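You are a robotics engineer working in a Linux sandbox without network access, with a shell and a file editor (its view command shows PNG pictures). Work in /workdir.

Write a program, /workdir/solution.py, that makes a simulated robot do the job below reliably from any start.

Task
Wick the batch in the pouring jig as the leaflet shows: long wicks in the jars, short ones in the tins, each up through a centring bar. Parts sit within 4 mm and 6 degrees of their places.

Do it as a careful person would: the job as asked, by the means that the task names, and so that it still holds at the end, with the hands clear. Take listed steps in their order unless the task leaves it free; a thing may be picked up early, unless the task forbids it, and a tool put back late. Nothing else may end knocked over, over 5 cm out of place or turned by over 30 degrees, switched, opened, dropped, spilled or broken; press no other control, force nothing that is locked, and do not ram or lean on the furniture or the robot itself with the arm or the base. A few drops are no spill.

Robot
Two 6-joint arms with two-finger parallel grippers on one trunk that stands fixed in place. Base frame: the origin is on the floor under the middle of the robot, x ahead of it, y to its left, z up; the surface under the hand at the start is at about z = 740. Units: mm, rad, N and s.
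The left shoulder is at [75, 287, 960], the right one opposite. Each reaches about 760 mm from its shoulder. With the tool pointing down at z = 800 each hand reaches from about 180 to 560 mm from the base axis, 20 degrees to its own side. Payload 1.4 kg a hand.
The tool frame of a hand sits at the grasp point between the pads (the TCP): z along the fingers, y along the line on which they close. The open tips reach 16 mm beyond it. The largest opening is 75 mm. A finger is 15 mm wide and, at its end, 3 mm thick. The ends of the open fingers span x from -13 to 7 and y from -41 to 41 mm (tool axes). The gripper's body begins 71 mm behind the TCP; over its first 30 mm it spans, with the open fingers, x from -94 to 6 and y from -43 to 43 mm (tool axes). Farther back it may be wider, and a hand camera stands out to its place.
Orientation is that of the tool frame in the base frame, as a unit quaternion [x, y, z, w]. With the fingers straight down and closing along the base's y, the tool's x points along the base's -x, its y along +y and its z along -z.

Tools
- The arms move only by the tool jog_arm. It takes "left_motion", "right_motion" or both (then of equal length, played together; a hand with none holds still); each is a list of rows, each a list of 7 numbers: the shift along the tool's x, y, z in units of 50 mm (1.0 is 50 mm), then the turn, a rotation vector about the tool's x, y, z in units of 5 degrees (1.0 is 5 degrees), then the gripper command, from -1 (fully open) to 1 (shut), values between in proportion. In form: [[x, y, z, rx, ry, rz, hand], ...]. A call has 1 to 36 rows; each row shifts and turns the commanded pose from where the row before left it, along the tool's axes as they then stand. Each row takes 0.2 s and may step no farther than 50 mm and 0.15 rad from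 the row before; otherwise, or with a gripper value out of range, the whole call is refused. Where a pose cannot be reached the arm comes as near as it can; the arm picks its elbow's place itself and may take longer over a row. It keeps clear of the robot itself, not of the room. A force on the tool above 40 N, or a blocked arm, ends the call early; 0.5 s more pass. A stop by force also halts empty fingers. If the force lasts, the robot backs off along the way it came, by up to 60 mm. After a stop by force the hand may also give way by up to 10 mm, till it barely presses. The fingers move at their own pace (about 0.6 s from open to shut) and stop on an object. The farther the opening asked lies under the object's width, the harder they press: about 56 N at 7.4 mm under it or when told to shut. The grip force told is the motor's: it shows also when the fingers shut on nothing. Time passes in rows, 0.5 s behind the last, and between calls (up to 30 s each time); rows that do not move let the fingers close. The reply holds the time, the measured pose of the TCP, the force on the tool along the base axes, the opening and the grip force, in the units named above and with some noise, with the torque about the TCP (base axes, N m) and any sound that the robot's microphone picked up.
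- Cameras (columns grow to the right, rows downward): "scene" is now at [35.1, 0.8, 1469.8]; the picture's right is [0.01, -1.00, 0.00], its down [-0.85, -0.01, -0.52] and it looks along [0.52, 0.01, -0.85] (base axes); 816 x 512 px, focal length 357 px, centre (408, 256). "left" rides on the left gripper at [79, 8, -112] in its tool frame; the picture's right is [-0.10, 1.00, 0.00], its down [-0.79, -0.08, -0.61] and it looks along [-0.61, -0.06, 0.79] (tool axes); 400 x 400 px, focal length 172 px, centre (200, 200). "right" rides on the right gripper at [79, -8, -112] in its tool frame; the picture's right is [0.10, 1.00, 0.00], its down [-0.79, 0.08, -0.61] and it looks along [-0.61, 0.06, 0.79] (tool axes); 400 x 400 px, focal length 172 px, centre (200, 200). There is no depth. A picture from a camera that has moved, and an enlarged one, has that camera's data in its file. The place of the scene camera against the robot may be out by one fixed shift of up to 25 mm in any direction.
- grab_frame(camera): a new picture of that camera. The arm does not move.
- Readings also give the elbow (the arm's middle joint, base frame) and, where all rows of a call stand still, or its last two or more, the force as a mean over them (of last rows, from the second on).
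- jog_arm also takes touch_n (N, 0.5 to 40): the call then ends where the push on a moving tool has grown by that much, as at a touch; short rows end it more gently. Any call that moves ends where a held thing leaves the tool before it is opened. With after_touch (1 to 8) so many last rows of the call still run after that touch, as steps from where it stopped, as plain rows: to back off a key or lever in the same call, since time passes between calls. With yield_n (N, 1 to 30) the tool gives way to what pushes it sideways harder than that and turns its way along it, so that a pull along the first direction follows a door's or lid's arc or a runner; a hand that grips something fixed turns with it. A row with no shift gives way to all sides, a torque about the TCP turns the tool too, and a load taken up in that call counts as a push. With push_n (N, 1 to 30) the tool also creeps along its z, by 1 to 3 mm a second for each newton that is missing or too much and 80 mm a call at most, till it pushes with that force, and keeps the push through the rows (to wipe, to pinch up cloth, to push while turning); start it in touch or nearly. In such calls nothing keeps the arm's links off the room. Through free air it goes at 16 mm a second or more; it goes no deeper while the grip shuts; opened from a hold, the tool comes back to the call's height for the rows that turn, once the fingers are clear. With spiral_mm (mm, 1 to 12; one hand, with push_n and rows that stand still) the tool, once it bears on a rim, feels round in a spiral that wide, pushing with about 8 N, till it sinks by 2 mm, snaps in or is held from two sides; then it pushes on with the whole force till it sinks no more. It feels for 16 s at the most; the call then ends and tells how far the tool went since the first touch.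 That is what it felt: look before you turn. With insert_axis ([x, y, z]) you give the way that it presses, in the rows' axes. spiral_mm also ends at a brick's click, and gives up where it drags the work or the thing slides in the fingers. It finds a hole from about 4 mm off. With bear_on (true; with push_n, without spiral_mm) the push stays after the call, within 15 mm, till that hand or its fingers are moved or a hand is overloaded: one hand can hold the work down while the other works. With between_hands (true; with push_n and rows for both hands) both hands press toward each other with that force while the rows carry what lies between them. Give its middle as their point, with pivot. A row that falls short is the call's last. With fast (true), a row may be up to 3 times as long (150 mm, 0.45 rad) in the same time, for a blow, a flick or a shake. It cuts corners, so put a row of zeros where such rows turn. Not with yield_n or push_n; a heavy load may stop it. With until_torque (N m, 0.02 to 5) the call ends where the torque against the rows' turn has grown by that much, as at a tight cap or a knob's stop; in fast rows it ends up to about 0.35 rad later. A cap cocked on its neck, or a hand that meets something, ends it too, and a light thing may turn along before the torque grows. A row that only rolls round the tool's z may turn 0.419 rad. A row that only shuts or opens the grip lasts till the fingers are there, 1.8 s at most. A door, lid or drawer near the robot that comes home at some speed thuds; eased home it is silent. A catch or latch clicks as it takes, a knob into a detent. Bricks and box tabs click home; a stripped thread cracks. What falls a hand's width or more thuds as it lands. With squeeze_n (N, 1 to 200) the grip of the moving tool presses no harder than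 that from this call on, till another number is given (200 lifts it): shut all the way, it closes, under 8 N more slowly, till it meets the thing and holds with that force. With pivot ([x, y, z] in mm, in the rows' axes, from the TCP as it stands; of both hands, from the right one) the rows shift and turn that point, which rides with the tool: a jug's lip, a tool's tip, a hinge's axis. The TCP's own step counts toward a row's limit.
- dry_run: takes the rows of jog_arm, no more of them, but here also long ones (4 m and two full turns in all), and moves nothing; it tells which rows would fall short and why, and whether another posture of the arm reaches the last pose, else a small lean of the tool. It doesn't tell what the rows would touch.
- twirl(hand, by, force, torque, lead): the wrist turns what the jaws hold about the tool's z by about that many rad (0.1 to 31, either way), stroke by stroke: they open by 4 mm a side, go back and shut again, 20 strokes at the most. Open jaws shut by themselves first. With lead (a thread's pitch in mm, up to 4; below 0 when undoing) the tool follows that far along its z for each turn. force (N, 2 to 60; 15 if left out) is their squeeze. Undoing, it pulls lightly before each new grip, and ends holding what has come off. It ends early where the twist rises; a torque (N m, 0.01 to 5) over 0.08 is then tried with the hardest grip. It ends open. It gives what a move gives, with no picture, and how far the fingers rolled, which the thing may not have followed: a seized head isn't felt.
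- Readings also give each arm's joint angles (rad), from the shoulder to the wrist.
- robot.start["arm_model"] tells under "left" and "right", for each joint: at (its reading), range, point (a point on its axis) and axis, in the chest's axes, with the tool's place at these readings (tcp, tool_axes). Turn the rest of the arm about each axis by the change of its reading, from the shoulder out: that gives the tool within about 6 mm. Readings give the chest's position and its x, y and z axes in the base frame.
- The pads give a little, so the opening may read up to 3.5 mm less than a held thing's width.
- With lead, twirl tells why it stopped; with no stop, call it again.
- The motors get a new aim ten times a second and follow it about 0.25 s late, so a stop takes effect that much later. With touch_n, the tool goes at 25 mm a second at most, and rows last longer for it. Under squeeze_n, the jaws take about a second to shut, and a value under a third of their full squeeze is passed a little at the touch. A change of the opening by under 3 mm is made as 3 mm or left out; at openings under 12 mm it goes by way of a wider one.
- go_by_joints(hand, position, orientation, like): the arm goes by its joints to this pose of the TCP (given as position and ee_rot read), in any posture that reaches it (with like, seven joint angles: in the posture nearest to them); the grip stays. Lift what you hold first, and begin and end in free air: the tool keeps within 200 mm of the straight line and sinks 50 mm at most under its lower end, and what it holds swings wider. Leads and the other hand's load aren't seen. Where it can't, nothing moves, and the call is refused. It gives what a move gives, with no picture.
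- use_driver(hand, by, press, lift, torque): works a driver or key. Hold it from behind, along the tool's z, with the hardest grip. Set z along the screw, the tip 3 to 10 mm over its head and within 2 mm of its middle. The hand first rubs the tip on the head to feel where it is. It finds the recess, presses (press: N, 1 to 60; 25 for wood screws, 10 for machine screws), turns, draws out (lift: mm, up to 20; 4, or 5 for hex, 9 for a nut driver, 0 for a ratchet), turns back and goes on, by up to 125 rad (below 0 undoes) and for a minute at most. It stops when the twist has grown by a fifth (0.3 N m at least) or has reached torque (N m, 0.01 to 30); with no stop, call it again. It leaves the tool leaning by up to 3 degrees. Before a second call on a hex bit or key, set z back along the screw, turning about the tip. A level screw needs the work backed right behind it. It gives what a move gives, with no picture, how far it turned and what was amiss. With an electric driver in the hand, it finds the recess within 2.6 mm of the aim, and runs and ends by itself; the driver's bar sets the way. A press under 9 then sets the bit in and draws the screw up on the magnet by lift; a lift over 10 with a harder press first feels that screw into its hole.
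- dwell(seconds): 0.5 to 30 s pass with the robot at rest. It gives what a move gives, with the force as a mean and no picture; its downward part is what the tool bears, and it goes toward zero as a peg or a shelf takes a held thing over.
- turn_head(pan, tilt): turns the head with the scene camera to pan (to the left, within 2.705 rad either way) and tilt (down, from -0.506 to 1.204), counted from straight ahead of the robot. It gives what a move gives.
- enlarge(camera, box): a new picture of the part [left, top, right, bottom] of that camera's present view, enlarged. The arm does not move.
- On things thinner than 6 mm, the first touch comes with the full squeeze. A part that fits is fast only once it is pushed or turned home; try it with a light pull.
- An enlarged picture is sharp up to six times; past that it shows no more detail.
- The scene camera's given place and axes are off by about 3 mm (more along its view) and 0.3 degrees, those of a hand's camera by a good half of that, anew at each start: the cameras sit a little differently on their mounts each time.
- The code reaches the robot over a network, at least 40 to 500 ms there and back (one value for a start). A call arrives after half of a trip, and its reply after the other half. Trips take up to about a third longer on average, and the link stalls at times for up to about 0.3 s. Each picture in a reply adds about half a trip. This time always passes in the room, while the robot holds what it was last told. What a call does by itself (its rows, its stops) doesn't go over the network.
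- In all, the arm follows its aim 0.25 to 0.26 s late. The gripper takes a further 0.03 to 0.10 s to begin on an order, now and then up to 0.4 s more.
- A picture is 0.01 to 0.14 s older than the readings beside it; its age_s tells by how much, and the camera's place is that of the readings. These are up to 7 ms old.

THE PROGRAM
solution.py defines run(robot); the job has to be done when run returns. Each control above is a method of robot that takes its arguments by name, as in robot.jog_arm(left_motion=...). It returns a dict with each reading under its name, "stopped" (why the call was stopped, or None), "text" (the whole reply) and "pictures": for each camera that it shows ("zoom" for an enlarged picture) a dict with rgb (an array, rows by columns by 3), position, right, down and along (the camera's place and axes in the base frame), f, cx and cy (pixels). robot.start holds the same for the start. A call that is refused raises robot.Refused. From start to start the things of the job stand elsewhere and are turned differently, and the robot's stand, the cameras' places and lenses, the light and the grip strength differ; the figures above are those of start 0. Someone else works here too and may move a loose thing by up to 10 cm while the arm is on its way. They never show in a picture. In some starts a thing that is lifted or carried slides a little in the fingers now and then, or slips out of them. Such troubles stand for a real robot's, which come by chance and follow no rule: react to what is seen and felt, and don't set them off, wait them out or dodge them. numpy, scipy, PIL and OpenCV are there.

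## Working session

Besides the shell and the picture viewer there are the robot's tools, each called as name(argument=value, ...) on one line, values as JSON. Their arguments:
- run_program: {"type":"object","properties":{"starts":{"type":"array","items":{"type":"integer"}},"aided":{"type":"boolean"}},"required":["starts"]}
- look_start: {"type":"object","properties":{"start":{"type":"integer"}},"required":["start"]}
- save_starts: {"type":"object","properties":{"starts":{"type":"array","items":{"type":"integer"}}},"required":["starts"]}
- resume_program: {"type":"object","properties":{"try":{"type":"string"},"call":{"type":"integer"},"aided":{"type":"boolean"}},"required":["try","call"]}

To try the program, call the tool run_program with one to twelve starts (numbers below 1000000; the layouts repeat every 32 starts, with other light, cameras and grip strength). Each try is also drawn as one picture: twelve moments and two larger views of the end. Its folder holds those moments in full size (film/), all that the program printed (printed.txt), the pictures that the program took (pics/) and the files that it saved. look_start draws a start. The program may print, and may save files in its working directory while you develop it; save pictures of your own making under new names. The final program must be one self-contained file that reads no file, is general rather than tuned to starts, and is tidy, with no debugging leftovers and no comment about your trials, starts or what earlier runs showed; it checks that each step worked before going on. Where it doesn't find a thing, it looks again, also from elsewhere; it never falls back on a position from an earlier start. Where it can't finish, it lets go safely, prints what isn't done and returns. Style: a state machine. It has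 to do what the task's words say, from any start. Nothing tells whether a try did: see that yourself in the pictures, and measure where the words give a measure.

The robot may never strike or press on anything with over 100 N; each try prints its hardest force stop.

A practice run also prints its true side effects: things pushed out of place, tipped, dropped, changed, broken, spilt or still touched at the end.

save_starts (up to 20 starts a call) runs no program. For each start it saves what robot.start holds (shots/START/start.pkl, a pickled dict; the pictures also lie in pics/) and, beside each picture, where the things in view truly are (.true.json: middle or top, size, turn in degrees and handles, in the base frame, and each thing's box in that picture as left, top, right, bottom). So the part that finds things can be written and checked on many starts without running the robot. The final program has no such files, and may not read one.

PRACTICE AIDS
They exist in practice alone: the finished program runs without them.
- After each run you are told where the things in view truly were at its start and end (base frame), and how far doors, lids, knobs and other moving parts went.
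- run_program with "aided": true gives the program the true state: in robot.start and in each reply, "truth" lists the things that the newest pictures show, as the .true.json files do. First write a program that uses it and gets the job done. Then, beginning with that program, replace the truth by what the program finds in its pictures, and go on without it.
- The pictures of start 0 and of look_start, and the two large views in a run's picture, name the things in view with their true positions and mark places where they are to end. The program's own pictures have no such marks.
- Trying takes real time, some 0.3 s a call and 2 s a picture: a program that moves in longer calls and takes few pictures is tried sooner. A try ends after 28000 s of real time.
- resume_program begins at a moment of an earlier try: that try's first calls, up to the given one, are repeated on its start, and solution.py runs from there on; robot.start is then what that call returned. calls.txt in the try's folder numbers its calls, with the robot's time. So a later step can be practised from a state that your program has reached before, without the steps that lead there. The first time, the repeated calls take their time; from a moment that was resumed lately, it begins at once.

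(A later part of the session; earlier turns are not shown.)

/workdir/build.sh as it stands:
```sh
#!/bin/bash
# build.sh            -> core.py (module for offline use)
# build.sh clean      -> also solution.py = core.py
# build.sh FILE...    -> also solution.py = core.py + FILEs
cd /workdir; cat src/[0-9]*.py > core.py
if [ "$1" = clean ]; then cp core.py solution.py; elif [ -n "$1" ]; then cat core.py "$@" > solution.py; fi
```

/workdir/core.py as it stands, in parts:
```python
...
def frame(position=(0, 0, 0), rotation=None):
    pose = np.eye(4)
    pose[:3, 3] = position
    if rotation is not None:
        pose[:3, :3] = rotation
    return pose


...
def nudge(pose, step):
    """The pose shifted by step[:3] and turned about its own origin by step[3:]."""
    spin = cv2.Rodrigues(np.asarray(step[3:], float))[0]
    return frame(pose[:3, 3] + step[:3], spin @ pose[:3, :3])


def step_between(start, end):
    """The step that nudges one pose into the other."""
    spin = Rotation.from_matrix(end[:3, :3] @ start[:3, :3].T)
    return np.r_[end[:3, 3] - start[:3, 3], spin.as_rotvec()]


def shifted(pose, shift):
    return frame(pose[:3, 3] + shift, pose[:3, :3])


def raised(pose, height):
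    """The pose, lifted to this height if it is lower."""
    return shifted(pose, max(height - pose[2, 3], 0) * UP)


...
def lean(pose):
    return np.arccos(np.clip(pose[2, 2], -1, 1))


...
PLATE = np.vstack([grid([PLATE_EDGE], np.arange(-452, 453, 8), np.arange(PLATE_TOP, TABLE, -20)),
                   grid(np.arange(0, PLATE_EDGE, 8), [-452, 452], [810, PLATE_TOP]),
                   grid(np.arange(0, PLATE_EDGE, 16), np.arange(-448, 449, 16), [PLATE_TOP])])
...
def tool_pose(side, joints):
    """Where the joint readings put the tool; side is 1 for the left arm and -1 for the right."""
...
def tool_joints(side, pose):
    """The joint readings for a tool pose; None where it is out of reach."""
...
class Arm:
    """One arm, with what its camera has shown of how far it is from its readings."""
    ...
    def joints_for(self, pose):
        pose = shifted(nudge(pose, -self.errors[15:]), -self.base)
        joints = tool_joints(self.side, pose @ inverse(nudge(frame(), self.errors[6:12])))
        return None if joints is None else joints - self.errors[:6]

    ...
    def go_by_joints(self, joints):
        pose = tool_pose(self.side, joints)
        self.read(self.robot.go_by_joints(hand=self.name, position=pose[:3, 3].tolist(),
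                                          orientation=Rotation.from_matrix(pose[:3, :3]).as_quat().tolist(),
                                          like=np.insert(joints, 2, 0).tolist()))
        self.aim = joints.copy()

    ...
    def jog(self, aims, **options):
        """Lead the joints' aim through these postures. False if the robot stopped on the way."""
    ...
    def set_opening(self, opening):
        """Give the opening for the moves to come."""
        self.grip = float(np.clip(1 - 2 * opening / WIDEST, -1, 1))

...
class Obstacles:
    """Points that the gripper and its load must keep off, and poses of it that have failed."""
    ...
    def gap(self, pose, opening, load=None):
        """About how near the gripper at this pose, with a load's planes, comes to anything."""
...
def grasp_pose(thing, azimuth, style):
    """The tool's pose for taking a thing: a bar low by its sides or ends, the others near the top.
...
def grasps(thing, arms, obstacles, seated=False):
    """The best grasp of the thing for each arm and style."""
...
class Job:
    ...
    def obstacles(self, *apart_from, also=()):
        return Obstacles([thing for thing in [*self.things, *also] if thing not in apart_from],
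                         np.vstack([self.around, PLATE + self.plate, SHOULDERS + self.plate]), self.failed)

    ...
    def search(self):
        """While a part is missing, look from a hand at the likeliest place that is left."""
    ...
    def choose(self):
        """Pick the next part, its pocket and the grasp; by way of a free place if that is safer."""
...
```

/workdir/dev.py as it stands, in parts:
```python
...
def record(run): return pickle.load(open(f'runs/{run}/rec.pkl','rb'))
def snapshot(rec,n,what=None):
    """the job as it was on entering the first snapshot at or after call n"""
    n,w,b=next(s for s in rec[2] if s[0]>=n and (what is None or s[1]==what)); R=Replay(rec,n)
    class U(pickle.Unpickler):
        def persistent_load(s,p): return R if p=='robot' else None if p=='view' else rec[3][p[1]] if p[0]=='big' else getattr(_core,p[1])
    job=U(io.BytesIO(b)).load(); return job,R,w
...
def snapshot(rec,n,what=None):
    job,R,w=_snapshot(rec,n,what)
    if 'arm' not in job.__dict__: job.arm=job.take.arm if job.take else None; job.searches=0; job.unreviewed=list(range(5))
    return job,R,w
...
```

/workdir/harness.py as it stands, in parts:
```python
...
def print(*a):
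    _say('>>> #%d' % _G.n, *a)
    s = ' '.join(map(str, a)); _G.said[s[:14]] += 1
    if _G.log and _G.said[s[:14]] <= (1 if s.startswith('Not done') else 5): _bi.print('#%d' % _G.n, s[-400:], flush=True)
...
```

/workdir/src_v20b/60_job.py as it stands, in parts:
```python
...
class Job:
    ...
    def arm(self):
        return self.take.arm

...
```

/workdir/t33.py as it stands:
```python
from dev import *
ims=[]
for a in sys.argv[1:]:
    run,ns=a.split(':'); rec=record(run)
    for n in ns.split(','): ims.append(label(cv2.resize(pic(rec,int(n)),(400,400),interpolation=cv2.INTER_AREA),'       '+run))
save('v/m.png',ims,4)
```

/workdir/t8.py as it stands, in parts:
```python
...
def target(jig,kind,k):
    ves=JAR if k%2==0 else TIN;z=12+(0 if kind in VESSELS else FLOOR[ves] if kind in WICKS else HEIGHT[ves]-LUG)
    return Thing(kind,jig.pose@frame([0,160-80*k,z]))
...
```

```bash
cd /workdir && grep -H "CHOOSE .* at \[\(1[0-9][0-9]\|2[01][0-9]\)" runs/0{19,2}*/log.txt | cut -c6-170; export OMP_NUM_THREADS=1; cat > t68.py <<'E'
# how far the joints end from my aim after each jog, over recorded runs (aim rebuilt from the rows)
from dev import *
import multiprocessing as mp
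def one(d):
    run=os.path.basename(d); rec=record(run); out=[]; aim={}
    for n,(nm,kw,r) in enumerate(rec[1],1):
        if isinstance(r,str): continue
        if nm=='go_by_joints': aim[kw['hand']]=frame(kw['position'],Rotation.from_quat(kw['orientation']).as_matrix())
        if nm=='jog_arm':
            h='left' if 'left_motion' in kw else 'right'
            if h not in aim: continue
            p=aim[h]
            for row in kw[h+'_motion']: p=p@nudge(frame(),np.r_[np.array(row[:3])*50,np.radians(5)*np.array(row[3:6])])
            j=np.delete(r[h+'_joint angles'],2); s=1 if h=='left' else -1; a=tool_joints(s,p)
            aim[h]=p
            if r['stopped']: aim[h]=tool_pose(s,j); continue
            if a is not None: out.append((np.abs(a-j).max(),np.linalg.norm(p[:3,3]-r[h+'_position']),run,n,np.abs(a-j).argmax(),np.array(r[h+'_position']),a-j))
    return out
if __name__=='__main__':
    A=sum(mp.Pool(2).map(one,sorted(glob.glob('runs/02[1-4]*')),1),[]); pickle.dump(A,open('t68.pkl','wb'))
    B=[a for a in A if not(a[2]=='024_start113' and a[3]>870)]
    print(len(B),np.percentile([a[0] for a in B],[50,90,99,99.9,100]).round(3)*1000,np.percentile([a[1] for a in B],[50,90,99,99.9,100]))
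    last=None
    for a in B:
        if a[0]>0.055 and not(last and last[0]==a[2] and a[3]-last[1]<12): print(round(a[0],3),round(a[1]),*a[2:])
        if a[0]>0.055: last=a[2:4]
E
python3 t68.py
```

```text
019_start48/log.txt:#465 t=817 CHOOSE bar at [210.2 162.6] -> 1 left tilt 0 az 30/-0 open 40 gap 8/22
019_start48/log.txt:#522 t=919 CHOOSE bar at [210.2 162.6] -> [312.3 183.5 740. ] left tilt -12 az 30/60 SLIDE open 40 gap 20/47
020_start66/log.txt:#132 t=203 CHOOSE jar at [217.8 292.7] -> 0 left tilt 0 az 0/-105 open 74 gap 35/33
020_start90/log.txt:#584 t=839 CHOOSE bar at [213.7 107. ] -> 0 left tilt -24 az 77/0 open 40 gap 7/52
021_start73/log.txt:#236 t=379 CHOOSE short wick at [212.2 206.5] -> 1 left tilt 0 az -30/-90 open 30 gap 19/9
021_start92/log.txt:#568 t=778 CHOOSE bar at [201.1 -92.6] -> 4 right tilt -12 az 9/0 open 40 gap 19/38
022_start41/log.txt:#220 t=373 CHOOSE short wick at [211.7 209.8] -> 1 left tilt 0 az -60/-150 open 30 gap 14/8
022_start49/log.txt:#694 t=1214 CHOOSE bar at [185.6 331.3] -> [350.6 226.5 740. ] left tilt -32 az 60/-60 SLIDE open 40 gap 1/9
022_start52/log.txt:#516 t=741 CHOOSE bar at [212.8   2. ] -> 0 left tilt -12 az -68/0 open 40 gap 13/39
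023_start105/log.txt:#396 t=698 CHOOSE short wick at [212.8 213.7] -> 1 left tilt 0 az 15/-150 open 30 gap 23/8
024_start113/log.txt:#873 t=1232 CHOOSE bar at [186.1 353.9] -> [327.3 272.5 740. ] left tilt -32 az 60/-60 SLIDE open 40 gap 3/9
024_start113/log.txt:#903 t=1275 CHOOSE bar at [186.1 353.9] -> [327.3 272.5 740. ] left tilt -32 az 60/-60 SLIDE open 40 gap 3/9
024_start113/log.txt:#933 t=1318 CHOOSE bar at [186.  353.9] -> [327.3 272.5 740. ] left tilt -32 az 60/-60 SLIDE open 40 gap 3/9
024_start113/log.txt:#966 t=1370 CHOOSE bar at [186.1 353.9] -> [327.3 272.5 740. ] left tilt -32 az 60/-60 SLIDE open 40 gap 3/9
024_start113/log.txt:#999 t=1419 CHOOSE bar at [186.1 353.9] -> [361.3 238.6 740. ] left tilt -32 az -30/-60 ENDS SLIDE open 75 gap 0/9
024_start113/log.txt:#1032 t=1474 CHOOSE bar at [186.1 353.9] -> [327.3 272.5 740. ] left tilt -32 az 60/-60 SLIDE open 40 gap 3/9
024_start113/log.txt:#1065 t=1527 CHOOSE bar at [186.1 353.9] -> [361.3 238.6 740. ] left tilt -32 az -30/-60 ENDS SLIDE open 75 gap 0/9
024_start113/log.txt:#1098 t=1583 CHOOSE bar at [186.1 353.9] -> [327.3 272.5 740. ] left tilt -32 az 60/-60 SLIDE open 40 gap 3/9
024_start113/log.txt:#1130 t=1641 CHOOSE bar at [186.1 353.9] -> [361.3 238.6 740. ] left tilt -32 az -30/-60 ENDS SLIDE open 75 gap 0/9
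024_start116/log.txt:#695 t=1008 CHOOSE bar at [219.1  26.3] -> 0 left tilt -12 az -69/-0 open 40 gap 12/53multiprocessing.pool.RemoteTraceback: 
"""
Traceback (most recent call last):
  File "/workdir/t68.py", line 5, in one
    run=os.path.basename(d); rec=record(run); out=[]; aim={}
                                 ~~~~~~^^^^^
  File "/workdir/dev.py", line 51, in record
    def record(run): return pickle.load(open(f'runs/{run}/rec.pkl','rb'))
                                        ~~~~^^^^^^^^^^^^^^^^^^^^^^^^^^^^
FileNotFoundError: [Errno 2] No such file or directory: 'runs/021_start95/rec.pkl'
"""

The above exception was the direct cause of the following exception:

Traceback (most recent call last):
  File "/workdir/t68.py", line 20, in <module>
    A=sum(mp.Pool(2).map(one,sorted(glob.glob('runs/02[1-4]*')),1),[]); pickle.dump(A,open('t68.pkl','wb'))
          ~~~~~~~~~~~~~~^^^^^^^^^^^^^^^^^^^^^^^^^^^^^^^^^^^^^^^^^^
FileNotFoundError: [Errno 2] No such file or directory: 'runs/021_start95/rec.pkl'
```

```bash
cd /workdir && export OMP_NUM_THREADS=1; sed -i "s#sorted(glob.glob('runs/02\[1-4\]\*'))#[os.path.dirname(f) for f in sorted(glob.glob('runs/02[1-4]*/rec.pkl'))]#" t68.py; python3 t68.py; grep -A14 "CHOOSE bar at \[185.6" runs/022_start49/log.txt | cut -c1-170; grep -h "CHOOSE bar" runs/021_start81/log.txt | cut -c1-150; grep -i "dry_run" -l *.py | head
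```

```text
16485 [ 14.  21.  49. 156. 184.] [ 5.89 10.59 20.65 28.93 42.87]
0.067 13 021_start74 78 3 [538.7   3.  906.6] [ 0.01  0.02 -0.03  0.07  0.01 -0.01]
0.155 35 021_start74 373 3 [405.9 144.9 948.2] [ 0.01  0.02 -0.02  0.16 -0.01  0.01]
0.09 24 021_start74 453 3 [385.5  88.1 896.5] [ 0.01 -0.    0.01  0.09  0.    0.01]
0.126 23 021_start74 501 3 [412.6  23.6 887.7] [-0.    0.02 -0.05  0.13 -0.01  0.01]
0.056 5 021_start81 30 2 [631.7 225.8 903.6] [ 0.    0.04 -0.06  0.03  0.01  0.01]
0.073 19 021_start92 451 3 [390.5  27.4 891.3] [ 0.01  0.    0.01  0.07 -0.01  0.01]
0.057 9 021_start92 478 3 [393.3  15.8 863.6] [-0.    0.01 -0.02  0.06 -0.    0.  ]
0.074 19 021_start93 323 1 [ 214.6 -261.4  896.9] [-0.02 -0.07  0.06  0.02 -0.01  0.01]
0.081 4 022_start35 74 2 [613.2 -89.3 899.1] [-0.    0.05 -0.08  0.05 -0.01 -0.01]
0.066 18 022_start37 422 3 [449.9  -2.8 899.2] [-0.    0.    0.01  0.07  0.    0.01]
0.126 24 022_start49 88 3 [521.    9.5 901.3] [ 0.    0.02 -0.04  0.13  0.    0.  ]
0.064 4 022_start49 743 2 [585.8 151.2 902.3] [ 0.01  0.03 -0.06  0.03  0.01  0.01]
0.064 4 022_start52 91 2 [571.9  47.9 904.2] [-0.    0.04 -0.06  0.04 -0.01 -0.01]
0.063 7 022_start56 43 2 [589.9  -7.9 905.4] [-0.   -0.02  0.06 -0.03  0.   -0.  ]
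0.129 34 022_start63 77 3 [ 561.7 -107.   902.9] [-0.   -0.    0.02  0.13 -0.   -0.01]
0.089 10 022_start63 287 2 [483.4  44.  899.8] [-0.01  0.05 -0.09  0.03 -0.    0.  ]
0.164 40 023_start103 95 3 [590.4 105.9 913.8] [ 0.    0.02 -0.01  0.16 -0.    0.  ]
0.063 14 023_start104 256 3 [522.9 442.5 892.9] [-0.01  0.01 -0.01  0.06  0.    0.01]
0.056 10 023_start104 316 3 [519.4 442.2 897.9] [-0.    0.03 -0.03  0.06  0.    0.  ]
0.064 11 023_start104 346 3 [523.6 441.5 892. ] [-0.01  0.02 -0.03  0.06  0.    0.01]
0.066 14 023_start104 376 3 [523.9 442.7 890.4] [-0.    0.   -0.01  0.07  0.    0.  ]
0.081 4 023_start105 268 2 [585.7 -75.4 905.5] [ 0.    0.04 -0.08  0.04 -0.01  0.01]
0.09 3 023_start105 331 2 [ 600.6 -177.2  894.8] [-0.   -0.04  0.09 -0.05  0.    0.  ]
0.127 43 023_start106 78 3 [559.8  21.  919.4] [ 0.   -0.01  0.07  0.13  0.01 -0.01]
0.096 4 023_start97 47 2 [ 512.4 -193.5  896.4] [ 0.    0.06 -0.1   0.05 -0.01 -0.  ]
0.058 23 024_start109 255 3 [514.   -2.7 783. ] [ 0.01  0.04  0.   -0.06  0.02  0.  ]
0.06 20 024_start109 298 3 [511.1  -2.7 782.2] [ 0.01  0.04 -0.   -0.06  0.01 -0.01]
0.069 25 024_start109 339 3 [516.1  -3.6 782.4] [-0.    0.04  0.01 -0.07  0.03  0.01]
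0.061 21 024_start109 386 3 [510.6  -2.2 782. ] [ 0.    0.04 -0.   -0.06  0.01 -0.01]
0.069 25 024_start109 432 3 [516.7  -3.9 782.6] [ 0.    0.04  0.   -0.07  0.03  0.  ]
0.063 24 024_start109 475 3 [512.8  -1.9 782.9] [ 0.02  0.04  0.   -0.06 -0.02 -0.01]
0.063 21 024_start109 517 3 [515.8  -3.9 782.7] [ 0.    0.03  0.01 -0.06  0.03  0.  ]
0.066 25 024_start109 602 3 [516.7  -3.9 782.8] [-0.    0.04 -0.   -0.07  0.03  0.01]
0.064 22 024_start109 642 3 [511.4  -2.3 780.9] [ 0.01  0.04  0.01 -0.06  0.02 -0.01]
0.056 13 024_start112 534 3 [404.5 -46.3 886.7] [ 0.01  0.01 -0.01  0.06  0.   -0.  ]
0.075 6 024_start116 78 2 [556.6 -29.1 905.9] [ 0.    0.05 -0.07  0.04  0.01  0.01]
#694 t=1214 CHOOSE bar at [185.6 331.3] -> [350.6 226.5 740. ] left tilt -32 az 60/-60 SLIDE open 40 gap 1/9
  #698 part True s=0.95 loc [ 0.3  0.6 -0.1  0.1 -0.3 -0. ] |  true-est [  30.  -113.2   75. ] tilt 0/0.0 yaw 30.2
  #701 part True s=1.0 loc [ 1.3 -0.3 -0.6  0.4 -0.5  0. ] |  true-est [  29.3 -113.    75. ] tilt 0/0.0 yaw 30.3
  #704 settle True n=2 from [-1.4 -1.4  0.2] to [-0.4  0.3  0.5  0.2 -0.4 -0.1]
  #707 part True s=0.98 loc [ 0.1  0.5 -0.2 -0.1 -0.4  0.1] |  true-est [  29.3 -113.4   75. ] tilt 0/0.0 yaw 30.4
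  #707 settle True n=0 from [ 0.  -1.  -0.4] to [ 0.  -1.  -0.4 -0.3  0.2  0.1]
  #711 load True s=0.99 loc [-0.   0.1 -0.4  0.2  0.2  0.1] | hold [13.3 -0.  29.6] axis [ 30.4   0.1 -48.6] open 19.5 fits 0.99/0.99 true-est [ 16.7 -99.8  51.1] tilt 0/
  #714 load True s=1.0 loc [-0.3  1.1 -1.   0.  -0.6  0.4] | hold [13.3 -0.  29.6] axis [ 30.4   0.1 -48.6] open 19.5 fits 1.00/1.00 true-est [-15.8 -81.3   0.2] tilt 1/0
  #715 glide [ 0.1 -1.7 -1.1 -0.1  0.1 -0.3] F [-1.6  0.7  1.2]
  #717 load True s=1.0 loc [ 0.8  0.6 -0.2  0.  -0.   0.1] | hold [13.3 -0.  29.5] axis [ 30.3   0.1 -48.6] open 19.5 fits 1.00/1.00 true-est [44.5 23.9 40. ] tilt 0/0.3 
  #720 settle True n=3 from [ 1.  -1.7  3. ] to [ 0.4 -0.6 -1.   0.2  0.6 -0.5]
  #721 glide [-0.2  0.7  1.9  0.3 -0.2  0.1] F [-1.  -0.2  2.2]
  #725 check True s=1.0 loc [-0.5 -1.  -1.   0.1 -0.2 -0.2] | off [-0.1 -0.   0.   0.   0.   0. ] top [-0.1 -0.   0. ] fits 1.00/1.00 true-est [44.2 21.9 47. ] tilt 0/0.0
#725 t=1275 CHOOSE bar at [350.4 226.5] -> 4 left tilt 32 az -60/45 open 40 gap 13/38
  #729 part True s=1.0 loc [ 0.2 -1.4  1.5  0.2 -0.1  0.1] |  true-est [44.7 22.7 47. ] tilt 0/0.0 yaw -30.0
#442 t=673 CHOOSE bar at [457.4 120.8] -> 1 left tilt 0 az -109/45 open 40 gap 26/23
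#482 t=739 CHOOSE bar at [314.  270.4] -> 3 left tilt 8 az 58/45 open 40 gap 14/23
#523 t=802 CHOOSE bar at [244.4 436.6] -> 2 left tilt -12 az 55/45 open 40 gap 22/39
#588 t=897 CHOOSE bar at [639.8 -37. ] -> [396.1 180.8 740. ] left tilt 50 az -55/30 ENDS SLIDE open 75 gap 9/11
#629 t=965 CHOOSE bar at [393.4 178.5] -> 0 left tilt 0 az -59/45 open 40 gap 38/37
probe_reach.py
```

```bash
cd /workdir && export OMP_NUM_THREADS=1; cat probe_reach.py | head -40; grep -rl "dry_run" runs/*/calls.txt | head -3; cat > t69.py <<'E'
from dev import *
for run,n in (('024_start113',873),('022_start49',694)):
    rec=record(run); job,R,_=snapshot(rec,n,'approach'); p=job.part; print(run,p.position,job.plate,job.arms[0].errors[:6]*57.3,job.arms[0].errors[6:15])
    G=grasps(p,job.arms,job.obstacles(p))
    plate=Obstacles([],PLATE)
    for k,g in sorted(G.items(),key=lambda e:e[1].cost)[:14]:
        pose=grasp_pose(p,g.azimuth,g.style); j=g.arm.joints_for(pose); rp=tool_pose(1,j)
        print(k[0],round(np.degrees(g.style.tilt)),g.style[1:],round(np.degrees(g.azimuth)),'cost %.1f gap %.1f'%(g.cost,g.gap),g.opening,j,'read',rp[:3,3],'read gap %.1f'%plate.gap(rp,g.opening))
E
python3 t69.py
```

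```text
def run(robot):
    np.set_printoptions(precision=0, suppress=True, linewidth=200)
    arms = [Arm(robot, 'left'), Arm(robot, 'right')]
    for a in arms: a.go_by_joints(PARKED)
    arm = arms[0]
    def pose_for(bend, az, tilt, z):
        lo, hi = 300, 900
        for _ in range(30):
            x = (lo + hi) / 2; p = frame([x, 160, z], hand_axes(np.radians(az), np.radians(tilt))); q = tool_joints(1, p)
            if q is None or q[2] - STRAIGHT_ELBOW < bend: hi = x
            else: lo = x
        return tool_joints(1, frame([lo, 160, z], hand_axes(np.radians(az), np.radians(tilt))))
    out = []
    for az, tilt in ((-70, 24), (-10, 20)):
        arm.go_by_joints(pose_for(1.2, az, tilt, 880))
        for bend in (1.0, 0.8, 0.7, 0.6, 0.5, 0.45, 0.4, 0.35, 0.3, 0.25, 0.2, 0.3, 0.4, 0.6, 1.0):
            q = pose_for(bend, az, tilt, 880); a = arm.aim
            arm.jog([a + s * (q - a) for s in eased(4)] + [q])
            out.append('%d bend %.2f got %.3f aim-q %s pos %s' % (az, bend, arm.joints[2] - STRAIGHT_ELBOW, (q - arm.joints) * 1000, step_between(tool_pose(1, q), tool_pose(1, arm.joints))[:3]))
        r = robot.dry_run(left_motion=[[*(tool_pose(1, arm.aim)[:3, :3].T @ [8, 0, 0] / 50), 0, 0, 0, -1]] * 12)
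        out.append(r['text'][:500] + ' x0 %.0f; x at bend .4/.3/.2 %s' % (tool_pose(1, arm.aim)[0, 3], [round(tool_pose(1, pose_for(b, az, tilt, 880))[0, 3]) for b in (.4, .3, .2)]))
    print('\n'.join(out))
runs/006_start0/calls.txt
runs/013_start3/calls.txt
024_start113 [186.08 353.92 740.  ] [-1.  0.  0.] [-0.11 -0.12  0.74  2.32  0.14  1.61] [ 0.48 -0.95 -1.39 -0.   -0.   -0.02 11.48 10.04 -2.7 ]
left -32 (False, 22) 60 cost 20.1 gap 2.8 40 [-0.74  0.67  2.23  0.73  1.41  0.2 ] read [194.61 375.99 754.43] read gap 0.2
left -32 (True, -3) 330 cost 45.3 gap 0.3 75 [ 0.09  0.6   2.4   0.61  1.8  -0.43] read [188.31 344.36 754.54] read gap 0.3
left -24 (True, -3) 330 cost 48.8 gap 0.3 75 [ 0.05  0.46  2.51  0.5   1.76 -0.49] read [188.74 345.17 756.17] read gap -0.3
left -32 (True, -7) 330 cost 49.3 gap 0.3 75 [ 0.08  0.6   2.41  0.6   1.8  -0.44] read [184.88 346.48 754.54] read gap -1.0
022_start49 [185.62 331.33 740.  ] [-1.  0.  0.] [-0.01 -0.01  0.45  2.54  0.29  1.47] [  0.22  -0.75  -1.18   0.    -0.01  -0.02  10.08 -12.52  -3.04]
left -32 (False, 22) 60 cost 29.6 gap 1.5 40 [-0.74  0.67  2.23  0.73  1.41  0.21] read [194.84 375.01 755.13] read gap -0.9
left -32 (True, -3) 330 cost 55.8 gap -0.7 75 [ 0.08  0.6   2.39  0.62  1.79 -0.43] read [187.43 344.02 755.01] read gap -0.0
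left -24 (True, -3) 330 cost 59.3 gap -0.7 75 [ 0.05  0.47  2.51  0.5   1.76 -0.49] read [187.86 344.79 756.56] read gap -0.9
left -32 (True, -7) 330 cost 59.8 gap -0.7 75 [ 0.08  0.6   2.41  0.61  1.8  -0.43] read [183.99 346.11 755.01] read gap -0.6
```

```bash
cd /workdir && cat > probe_keep.py <<'E'

def run(robot):
    np.set_printoptions(precision=1, suppress=True, linewidth=200)
    arm = Arm(robot, 'left', np.zeros(3))
    out = []
    def rows(start, goal, n):
        step = step_between(start, goal); R = []; last = start
        for _ in range(n):
            local = step.reshape(2, 3) @ last[:3, :3] / n
            R.append([*(local[0] / 50).tolist(), *(local[1] / np.radians(5)).tolist(), arm.grip]); last = nudge(last, step / n)
        return R
    g = tool_pose(1, np.array([-0.74, 0.67, 2.23, 0.73, 1.41, 0.2]))
    top = raised(g, 890)
    for opening in (40, 29):
        arm.set_opening(opening)
        arm.go_by_joints(tool_joints(1, top)); arm.jog([arm.aim] * 3)
        for dx in (-6, -3, 0, 3, 6):
            r = robot.dry_run(left_motion=rows(top, shifted(top, [dx, 0, 0]), 1) + rows(shifted(top, [dx, 0, 0]), shifted(g, [dx, 0, 0]), 27))
            out.append('%d %d %s | %s' % (opening, dx, g[:3, 3], r['text'][:700]))
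    print(list(r.keys()), {k: v for k, v in r.items() if k not in ('text',)})
    print('\n'.join(out))
E
./build.sh probe_keep.py
```

```text
(no output)
```

run_program(starts=[113], aided=true)

```text
start 113: the program ran to its end; ended at 6 s after 14 calls; force stops 0; side effects: none; picture: runs/025_start113/film.png
truly, at the start (base frame, mm): amber jar middle [382.0, 188.0, 774.0], turned 132.0 degrees; long wick middle [606.0, 20.0, 789.0], turned -59.0 degrees; centring bar middle [188.0, 345.0, 748.0], turned 60.0 degrees; low tin middle [634.0, 231.0, 760.0], turned -14.0 degrees; short wick middle [289.0, 489.0, 775.0], turned -32.0 degrees; centring bar middle [239.0, 434.0, 748.0], turned 55.0 degrees; amber jar middle [423.0, 436.0, 774.0], turned 76.0 degrees; long wick middle [626.0, 63.0, 789.0], turned -71.0 degrees; centring bar middle [309.0, 267.0, 748.0], turned -122.0 degrees; low tin middle [554.0, 90.0, 760.0], turned 99.0 degrees; short wick middle [299.0, 345.0, 775.0], turned -84.0 degrees; centring bar middle [453.0, 117.0, 748.0], turned 71.0 degrees; amber jar middle [568.0, 377.0, 774.0], turned 9.0 degrees; long wick middle [779.0, 211.0, 789.0], turned -80.0 degrees; centring bar middle [635.0, -40.0, 748.0], turned 35.0 degrees; leaflet middle [725.0, 515.0, 873.0], turned -46.0 degrees
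truly, at the end (base frame, mm): amber jar middle [382.0, 188.0, 774.0], turned 132.0 degrees; long wick middle [606.0, 20.0, 789.0], turned -59.0 degrees; centring bar middle [188.0, 345.0, 748.0], turned 60.0 degrees; low tin middle [634.0, 231.0, 760.0], turned -14.0 degrees; short wick middle [289.0, 489.0, 775.0], turned -32.0 degrees; centring bar middle [239.0, 434.0, 748.0], turned 55.0 degrees; amber jar middle [423.0, 436.0, 774.0], turned 76.0 degrees; long wick middle [626.0, 63.0, 789.0], turned -71.0 degrees; centring bar middle [309.0, 267.0, 748.0], turned -122.0 degrees; low tin middle [554.0, 90.0, 760.0], turned 99.0 degrees; short wick middle [299.0, 345.0, 775.0], turned -84.0 degrees; centring bar middle [453.0, 117.0, 748.0], turned 71.0 degrees; amber jar middle [568.0, 377.0, 774.0], turned 9.0 degrees; long wick middle [779.0, 211.0, 789.0], turned -80.0 degrees; centring bar middle [635.0, -40.0, 748.0], turned 35.0 degrees
 [740.0, 756.0]}, {'name': 'low tin', 'centre': [634.0, 231.0, 760.0], 'size': [54.0, 54.0, 40.0], 'yaw': -14.0, 'tilt': 0, 'foot_top_z': [740.0, 780.0]}, {'name': 'short wick', 'centre': [289.0, 489.0, 775.0], 'size': [20.0, 20.0, 70.0], 'yaw': -32.0, 'tilt': 0, 'foot_top_z': [740.0, 810.0]}, {'name': 'centring bar', 'centre': [239.0, 434.0, 748.0], 'size': [70.0, 20.0, 16.0], 'yaw': 55.0, 'tilt': 0, 'foot_top_z': [740.0, 756.0]}, {'name': 'amber jar', 'centre': [423.0, 436.0, 774.0], 'size': [54.0, 54.0, 68.0], 'yaw': 76.0, 'tilt': 0, 'foot_top_z': [740.0, 808.0]}, {'name': 'long wick', 'centre': [626.0, 63.0, 789.0], 'size': [20.0, 20.0, 98.0], 'yaw': -71.0, 'tilt': 0, 'foot_top_z': [740.0, 838.0]}, {'name': 'centring bar', 'centre': [309.0, 267.0, 748.0], 'size': [70.0, 20.0, 16.0], 'yaw': -122.0, 'tilt': 0, 'foot_top_z':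 [740.0, 756.0]}, {'name': 'low tin', 'centre': [554.0, 90.0, 760.0], 'size': [54.0, 54.0, 40.0], 'yaw': 99.0, 'tilt': 0, 'foot_top_z': [740.0, 780.0]}, {'name': 'short wick', 'centre': [299.0, 345.0, 775.0], 'size': [20.0, 20.0, 70.0], 'yaw': -84.0, 'tilt': 0, 'foot_top_z': [740.0, 810.0]}, {'name': 'centring bar', 'centre': [453.0, 117.0, 748.0], 'size': [70.0, 20.0, 16.0], 'yaw': 71.0, 'tilt': 0, 'foot_top_z': [740.0, 756.0]}, {'name': 'amber jar', 'centre': [568.0, 377.0, 774.0], 'size': [54.0, 54.0, 68.0], 'yaw': 9.0, 'tilt': 0, 'foot_top_z': [740.0, 808.0]}, {'name': 'long wick', 'centre': [779.0, 211.0, 789.0], 'size': [20.0, 20.0, 98.0], 'yaw': -80.0, 'tilt': 0, 'foot_top_z': [740.0, 838.0]}, {'name': 'centring bar', 'centre': [635.0, -40.0, 748.0], 'size': [70.0, 20.0, 16.0], 'yaw': 35.0, 'tilt': 0, 'foot_top_z': [740.0, 756.0]}], 'pictures': {}}
40 -6 [195.8 376.2 754.6] | left hand would fall short: row 6, 7, 8, 9, 10, 11, 12, 13, 14, 15, 16, 17, 18, 19, 20, 21, 22, 23, 24, 25, 26, 27, 28 (row 6: the arm would meet the robot's body; short by 5.0 mm and 0.0 rad; no clear posture reaches the last pose from here; it does with the tool turned by [-0.227, 0.14, -0.017] rad about the base axes)
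40 -3 [195.8 376.2 754.6] | every row is in reach
40 0 [195.8 376.2 754.6] | every row is in reach
40 3 [195.8 376.2 754.6] | every row is in reach
40 6 [195.8 376.2 754.6] | every row is in reach
29 -6 [195.8 376.2 754.6] | every row is in reach
29 -3 [195.8 376.2 754.6] | every row is in reach
29 0 [195.8 376.2 754.6] | every row is in reach
29 3 [195.8 376.2 754.6] | every row is in reach
29 6 [195.8 376.2 754.6] | every row is in reach
```

```bash
cd /workdir && export OMP_NUM_THREADS=1; grep -A16 "TOPPLED" runs/024_start109/log.txt | cut -c1-190 | sed -n 1,44p; python3 t33.py 024_start109:203,206 2>&1 | tail -1; python3 - <<'E'
import glob,re,numpy as np
R=[]
for f in sorted(glob.glob('/workdir/runs/02[0-4]*/log.txt')):
    if '113' in f: continue
    for l in open(f):
        m=re.search(r'settle (\w+) n=(\d+) from \[(.*?)\] to \[(.*?)\]',l)
        if m: R.append((np.linalg.norm(np.array(m.group(3).split(),float)),m.group(1),f.split('/')[3],l.strip()))
print(len(R),np.percentile([r[0] for r in R],[50,90,99,99.9,100]))
for r in sorted(R)[::-1][:14]: print(r[2],r[3])
E
```

```text
#171 TOPPLED jar [524.1 -26.5 767. ] 104.49849747780122 true-est [-1.2 -0.4  0. ] tilt 90/90.0
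#171 t=270 CHOOSE jar at [597.2 276. ] -> 2 left tilt 24 az 0/-45 open 74 gap 26/19
  #175 part True s=0.93 loc [ 0.4 -0.5  0.4 -0.4  0.1 -0.1] |  true-est [ 0.7 -1.4 -0. ] tilt 0/0.0
  #178 part True s=0.92 loc [ 1.2 -0.9  1.2 -0.2 -0.1  0. ] |  true-est [-0.  -0.8 -0. ] tilt 0/0.0
  #179 settle True n=0 from [-0.9 -0.4 -2. ] to [-0.9 -0.4 -2.   0.   0.2 -0.2]
  #182 part True s=0.77 loc [-0.1  0.5  0.   0.1 -0.  -0.1] |  true-est [ 0.6 -0.9 -0. ] tilt 0/0.0
  #182 settle True n=0 from [0.2 0.5 0.5] to [ 0.2  0.5  0.5 -0.  -0.2  0.1]
  #186 load True s=0.79 loc [-0.4  0.4 -0.6  0.1  0.1 -0.1] | hold [18.5  0.5 47.1] axis [-23.   -0.6 -52.5] open 53.6 true-est [-0.  -1.1 -0.2] tilt 1/1.4
  #189 load True s=0.84 loc [ 0.6  1.  -1.5  0.3 -0.1  0.2] | hold [18.7  0.  46.9] axis [-23.2  -0.3 -52.4] open 53.6 true-est [-0.1  0.1  0.5] tilt 1/1.3
  #190 glide [-4.1  3.6 -6.1  0.5  0.7 -0.2] F [ 1.2 -1.  -1.2]
  #192 load True s=0.84 loc [-0.1 -0.7  0.4 -0.1 -0.1 -0.2] | hold [18.8  0.3 47. ] axis [-23.2  -0.4 -52.4] open 53.6 true-est [-0.4 -0.1  0.7] tilt 1/0.9
  #195 settle True n=3 from [-4.   2.5 -2.2] to [-0.4  0.4 -0.9  0.3  0.3 -0.5]
  #196 glide [-0.6  0.2  1.9  0.2  0.3 -0.1] F [0.6 0.  4.7]
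  #200 check True s=0.89 loc [-0.3 -0.3 -0.5  0.1  0.  -0. ] | off [-0.7  0.2  0.5  0.1 -0.1  0. ] top [-0.8  0.   0.5] true-est [-0.3 -0.1  0. ] tilt 0/0.2
#200 t=308 CHOOSE jar at [532.6 -59.4] -> [311.5 198.7 767. ] right tilt 132 az 104/90 open 74 gap -1/20
  #206 part True s=0.85 loc [-2.5  2.2  0.9 -0.3  0.3  0.2] |  true-est [-0.5  0.6  0. ] tilt 90/90.0
  #209 part True s=0.87 loc [-0.4  0.6  0.5 -0.   0.1 -0. ] |  true-est [-0.5  1.   0. ] tilt 90/90.0
--
#238 TOPPLED jar [524.2 -26.6 767. ] 104.50840101397932 true-est [-1.3 -0.3  0. ] tilt 90/90.0
#238 t=374 CHOOSE jar at [532.7 -59.5] -> [288.1 -31.3 767. ] right tilt -114 az -75/135 open 74 gap -1/8
  #243 part True s=0.88 loc [ 0.  -1.8 -0.9 -0.4  0.1  0. ] |  true-est [-1.1 -0.   0. ] tilt 90/90.0
  #246 part True s=0.89 loc [-0.6  0.8  0.7  0.1 -0.1  0.1] |  true-est [-0.7  0.   0. ] tilt 90/90.0
  #250 settle True n=3 from [0.8 1.5 2.9] to [ 0.4 -0.2  2.7  0.5 -0.2 -0.2]
  #253 part True s=0.85 loc [ 1.7 -1.8  1.2  0.  -0.  -0.3] |  true-est [-0.4 -0.5  0. ] tilt 90/90.0
  #267 settle False n=14 from [ 2.  -0.7 10.8] to [ 2.3  0.2  8.9  0.1  1.5 -0.2]
>>> #267 Setback: the jar is not between the fingers
#274 SURVEY {'bar': 5, 'short wick': 2, 'long wick': 3, 'jar': 1} [1, 1, 1, 1, 0]
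#278 TOPPLED jar [524.2 -26.6 767. ] 104.53540764603594 true-est [-1.3 -0.4  0. ] tilt 90/90.0
#278 t=438 CHOOSE jar at [532.7 -59.5] -> [311.5 198.7 767. ] right tilt 132 az 105/90 open 74 gap -1/20
  #284 part True s=0.85 loc [-0.2  0.2  0.2 -0.2  0.3 -0. ] |  true-est [-0.6  0.5  0. ] tilt 90/90.0
  #287 part True s=0.87 loc [-0.7  0.9  0.2  0.   0.1  0.1] |  true-est [-0.6  1.1  0. ] tilt 90/90.0
  #291 settle True n=3 from [0.5 1.2 1.6] to [ 0.2  0.   1.2  0.3 -0.3  0.3]
  #294 part True s=0.88 loc [ 0.2  0.6  1.6 -0.1 -0.3  0.1] |  true-est [-0.2 -0.6  0. ] tilt 90/90.0
  #308 settle False n=14 from [ 1.8 -1.4 10. ] to [ 2.7  1.2  7.9 -0.2  1.5 -0.7]
>>> #308 Setback: the jar is not between the fingers
#316 SURVEY {'bar': 5, 'short wick': 2, 'long wick': 3, 'jar': 1} [1, 1, 1, 1, 0]
#320 TOPPLED jar [524.1 -26.8 767. ] 104.40071956519535 true-est [-1.2 -0.1  0. ] tilt 90/90.0
#320 t=510 CHOOSE jar at [532.6 -59.8] -> [288.1 -31.3 767. ] right tilt -114 az -76/135 open 74 gap -1/8
  #325 part True s=0.8 loc [ 0.2 -0.6 -0.2 -0.3  0.1  0.1] |  true-est [-0.6  0.1  0. ] tilt 90/90.0
  #328 part True s=0.88 loc [-0.7  0.7  0.4  0.1 -0.1  0.1] |  true-est [-0.7  0.2  0. ] tilt 90/90.0
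  #333 settle True n=4 from [1.5 1.5 3.5] to [ 0.2  0.8  1.7  0.3 -0.3 -0. ]
  #336 part True s=0.87 loc [ 0.1  0.1  1.   0.2  0.1 -0. ] |  true-est [-0.5  0.   0. ] tilt 90/90.0
  #351 settle False n=15 from [ 2.7  0.7 11.4] to [ 2.2  2.   8.6  1.3  1.8 -0.5]
>>> #351 Setback: the jar is not between the fingers
3351 [  2.47184142   5.20288382   8.82295969  19.45950027 404.73187421]
020_start75 #409 settle False n=19 from [ -27.2 -402.2   36.1] to [-357.1 -324.1   43.4   -0.4   -3.8  -83.7]
021_start74 #381 settle True n=2 from [17.7 19.2  4.4] to [-0.7  0.3 -1.3 -0.  -0.2 -0.2]
021_start93 #378 settle False n=15 from [-0.8 -1.  25.1] to [35.5  3.9 21.8 -0.8  3.6  0.2]
021_start93 #342 settle False n=12 from [19.5  7.2  6.4] to [20.2  4.9  5.4  0.2 -0.2 -0.2]
020_start65 #659 settle False n=15 from [ 9.7  0.5 11.7] to [ 3.2 -1.3  8.6 -3.7 -0.1  0.6]
024_start118 #454 settle True n=1 from [ -5.4  -1.7 -12.2] to [ 0.4  0.7  0.7  0.1 -0.1 -0.3]
023_start105 #288 settle True n=4 from [ 4.9 -4.6 10.4] to [-1.2  0.6 -1.4  0.2  0.6  0. ]
024_start109 #443 settle False n=14 from [ 3.6 -0.7 11.4] to [ 3.   1.2  9.2  0.7  1.6 -0.4]
023_start106 #366 settle True n=2 from [ 7.  -0.8  9.4] to [ 0.3  0.4  1.3 -0.4 -0.4  0.2]
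024_start109 #351 settle False n=15 from [ 2.7  0.7 11.4] to [ 2.2  2.   8.6  1.3  1.8 -0.5]
023_start105 #281 settle True n=6 from [ -4.3  -0.3 -10.8] to [ 0.4  0.6  0.6  0.3 -0.3  0. ]
024_start109 #613 settle False n=15 from [ 2.8  0.8 11.2] to [ 2.8  1.8  8.8  1.   1.3 -0.4]
024_start109 #529 settle False n=14 from [ 2.8  0.4 11. ] to [ 2.5  0.8  8.3  1.7  1.3 -0.1]
024_start109 #267 settle False n=14 from [ 2.  -0.7 10.8] to [ 2.3  0.2  8.9  0.1  1.5 -0.2]
```

```bash
cd /workdir && export OMP_NUM_THREADS=1; grep -A8 "STAGED on jig" runs/024_start111/log.txt | cut -c1-190; grep "TOPPLED\|CHOOSE\|>>>" runs/024_start119/log.txt | cut -c1-190 | sed -n 4,14p; cat > t70.py <<'E'
from dev import *
import core
for a in sys.argv[1:]:
    run,n=a.split(':'); rec=record(run); job,R,_=snapshot(rec,int(n),'choose')
    p=next(p for p in job.loose if p.toppled or p in job.astray); print(a,p.kind,p.position,p.middle,np.degrees(lean(p.pose)),np.degrees(p.bearing))
    core.LEAST_GAP=-30
    G=grasps(p,job.arms,job.obstacles(p))
    for k,g in sorted(G.items(),key=lambda e:e[1].cost)[:8]: print('  ',k[0],round(np.degrees(g.style.tilt)),g.style[1:],round(np.degrees(g.azimuth)),'cost %.1f gap %.1f'%(g.cost,g.gap),g.opening)
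    core.LEAST_GAP=-1
    t0=time.time(); s=job.choose(); print('  ->',s,job.pocket,job.target.position,job.take and (job.take.arm.name,np.degrees(job.take.style.tilt).round(),job.take.style[1:],round(job.take.gap,1),round(job.put.gap,1)),round(time.time()-t0,1))
E
python3 t70.py 024_start111:179 024_start119:243 024_start109:200; python3 t33.py 024_start111:170,173,176,179
```

```text
>>> #167 STAGED on jig 7
>>> #168 Setback: the jar has left the fingers
  #170 check False s=0.4 loc [ 0.2 -0.1  0.1 -0.  -0.1 -0. ] | off [-0.7 -0.6  0.9  0.8 -0.7 -0. ] top [-1.5 -1.5  0.9] true-est [-18.9  18.    0.6] tilt 73/1.0
  #173 check False s=0.24 loc [ 1.5  1.6 -0.7  0.2 -0.1  0.1] | off [-1.   1.5 -0.2 -1.3 -1.   0. ] top [-2.2  3.  -0.2] true-est [-18.4  14.8   1.7] tilt 73/1.6
  #176 check False s=0.3 loc [-1.4 -1.8 -0.2  0.5  0.  -0.3] | off [-0.4 -0.2 -0.1  0.9 -0.5  0. ] top [-1.  -1.3 -0.1] true-est [-19.3  17.8   1.6] tilt 73/1.1
  #179 check False s=0.19 loc [ 0.5  0.6 -1.6  0.3  0.  -0. ] | off [-0.8  1.1 -0.6 -0.9 -1.1  0. ] top [-2.1  2.1 -0.6] true-est [-18.6  15.4   2.1] tilt 73/1.4
>>> #179 Trying again: the jar sits badly
>>> #179 Setback: no hand can take the jar
#186 SURVEY {'jar': 2, 'bar': 5, 'short wick': 2, 'long wick': 3} [1, 1, 0, 1, 0]
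#123 t=171 CHOOSE jar at [570.4 238.6] -> 2 left tilt 0 az 105/-120 open 74 gap 14/27
>>> #144 STAGED drop jar 25
>>> #145 Setback: the jar has left the fingers
#156 TOPPLED jar [677.1 142.2 767. ] 6.353671158421163 true-est [-1.  -0.3  0. ] tilt 90/90.0
#156 t=233 CHOOSE jar at [607.5 109.8] -> 0 left tilt 32 az 0/30 open 74 gap 20/14
>>> #163 Setback: the jar or a thing near it is not where it was
#174 TOPPLED jar [676.2 142.3 767. ] 6.478417818843649 true-est [-0.1 -0.4  0. ] tilt 90/90.0
#174 t=258 CHOOSE jar at [577.   25.8] -> 0 left tilt 32 az -30/30 open 74 gap 20/14
#204 t=299 CHOOSE jar at [662.8 316.8] -> 2 left tilt 38 az -15/-45 open 74 gap 23/16
>>> #243 Setback: no hand can take the jar
#254 TOPPLED jar [676.  142.5 767. ] 6.483858735393101 true-est [ 0.1 -0.6  0. ] tilt 90/90.0
024_start111:179 jar [488.52   5.43 778.04] [463.38  26.13 787.82] 73.27777237163423 140.53040287144947
   left -38 (False, 0.0) 321 cost 63.6 gap -1.8 74
   left -44 (False, 0.0) 321 cost 64.3 gap -1.9 74
   left -50 (False, 0.0) 321 cost 65.2 gap -2.0 74
   left -66 (False, 0.0) 321 cost 68.2 gap -2.2 65
Setback: no hand can take the jar
  -> State.SURVEY 2 [483.01   9.91 752.5 ] None 1.8
024_start119:243 jar [642.38 138.5  767.  ] [676.16 142.33 767.  ] 90.0 6.478417818843649
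Setback: no hand can take the jar
  -> State.SURVEY 4 [492.96 -38.9  752.5 ] None 2.1
024_start109:200 jar [532.62 -59.42 767.  ] [524.11 -26.5  767.  ] 90.0 104.49849747780122
   right -114 (False, 0.0) 284 cost 48.5 gap -0.8 74
   right 132 (False, 0.0) 104 cost 48.6 gap -0.6 74
   right 114 (False, 0.0) 104 cost 51.4 gap -0.8 74
   left -66 (False, 0.0) 284 cost 62.4 gap -1.7 65
   left -50 (False, 0.0) 284 cost 123.7 gap -5.5 65
   left -44 (False, 0.0) 284 cost 279.0 gap -12.0 74
   left -38 (False, 0.0) 284 cost 336.5 gap -13.8 65
  -> State.APPROACH None [311.5  198.67 767.  ] ('right', np.float64(132.0), (False, 0.0), np.float32(-0.6), np.float32(19.5)) 5.5
```

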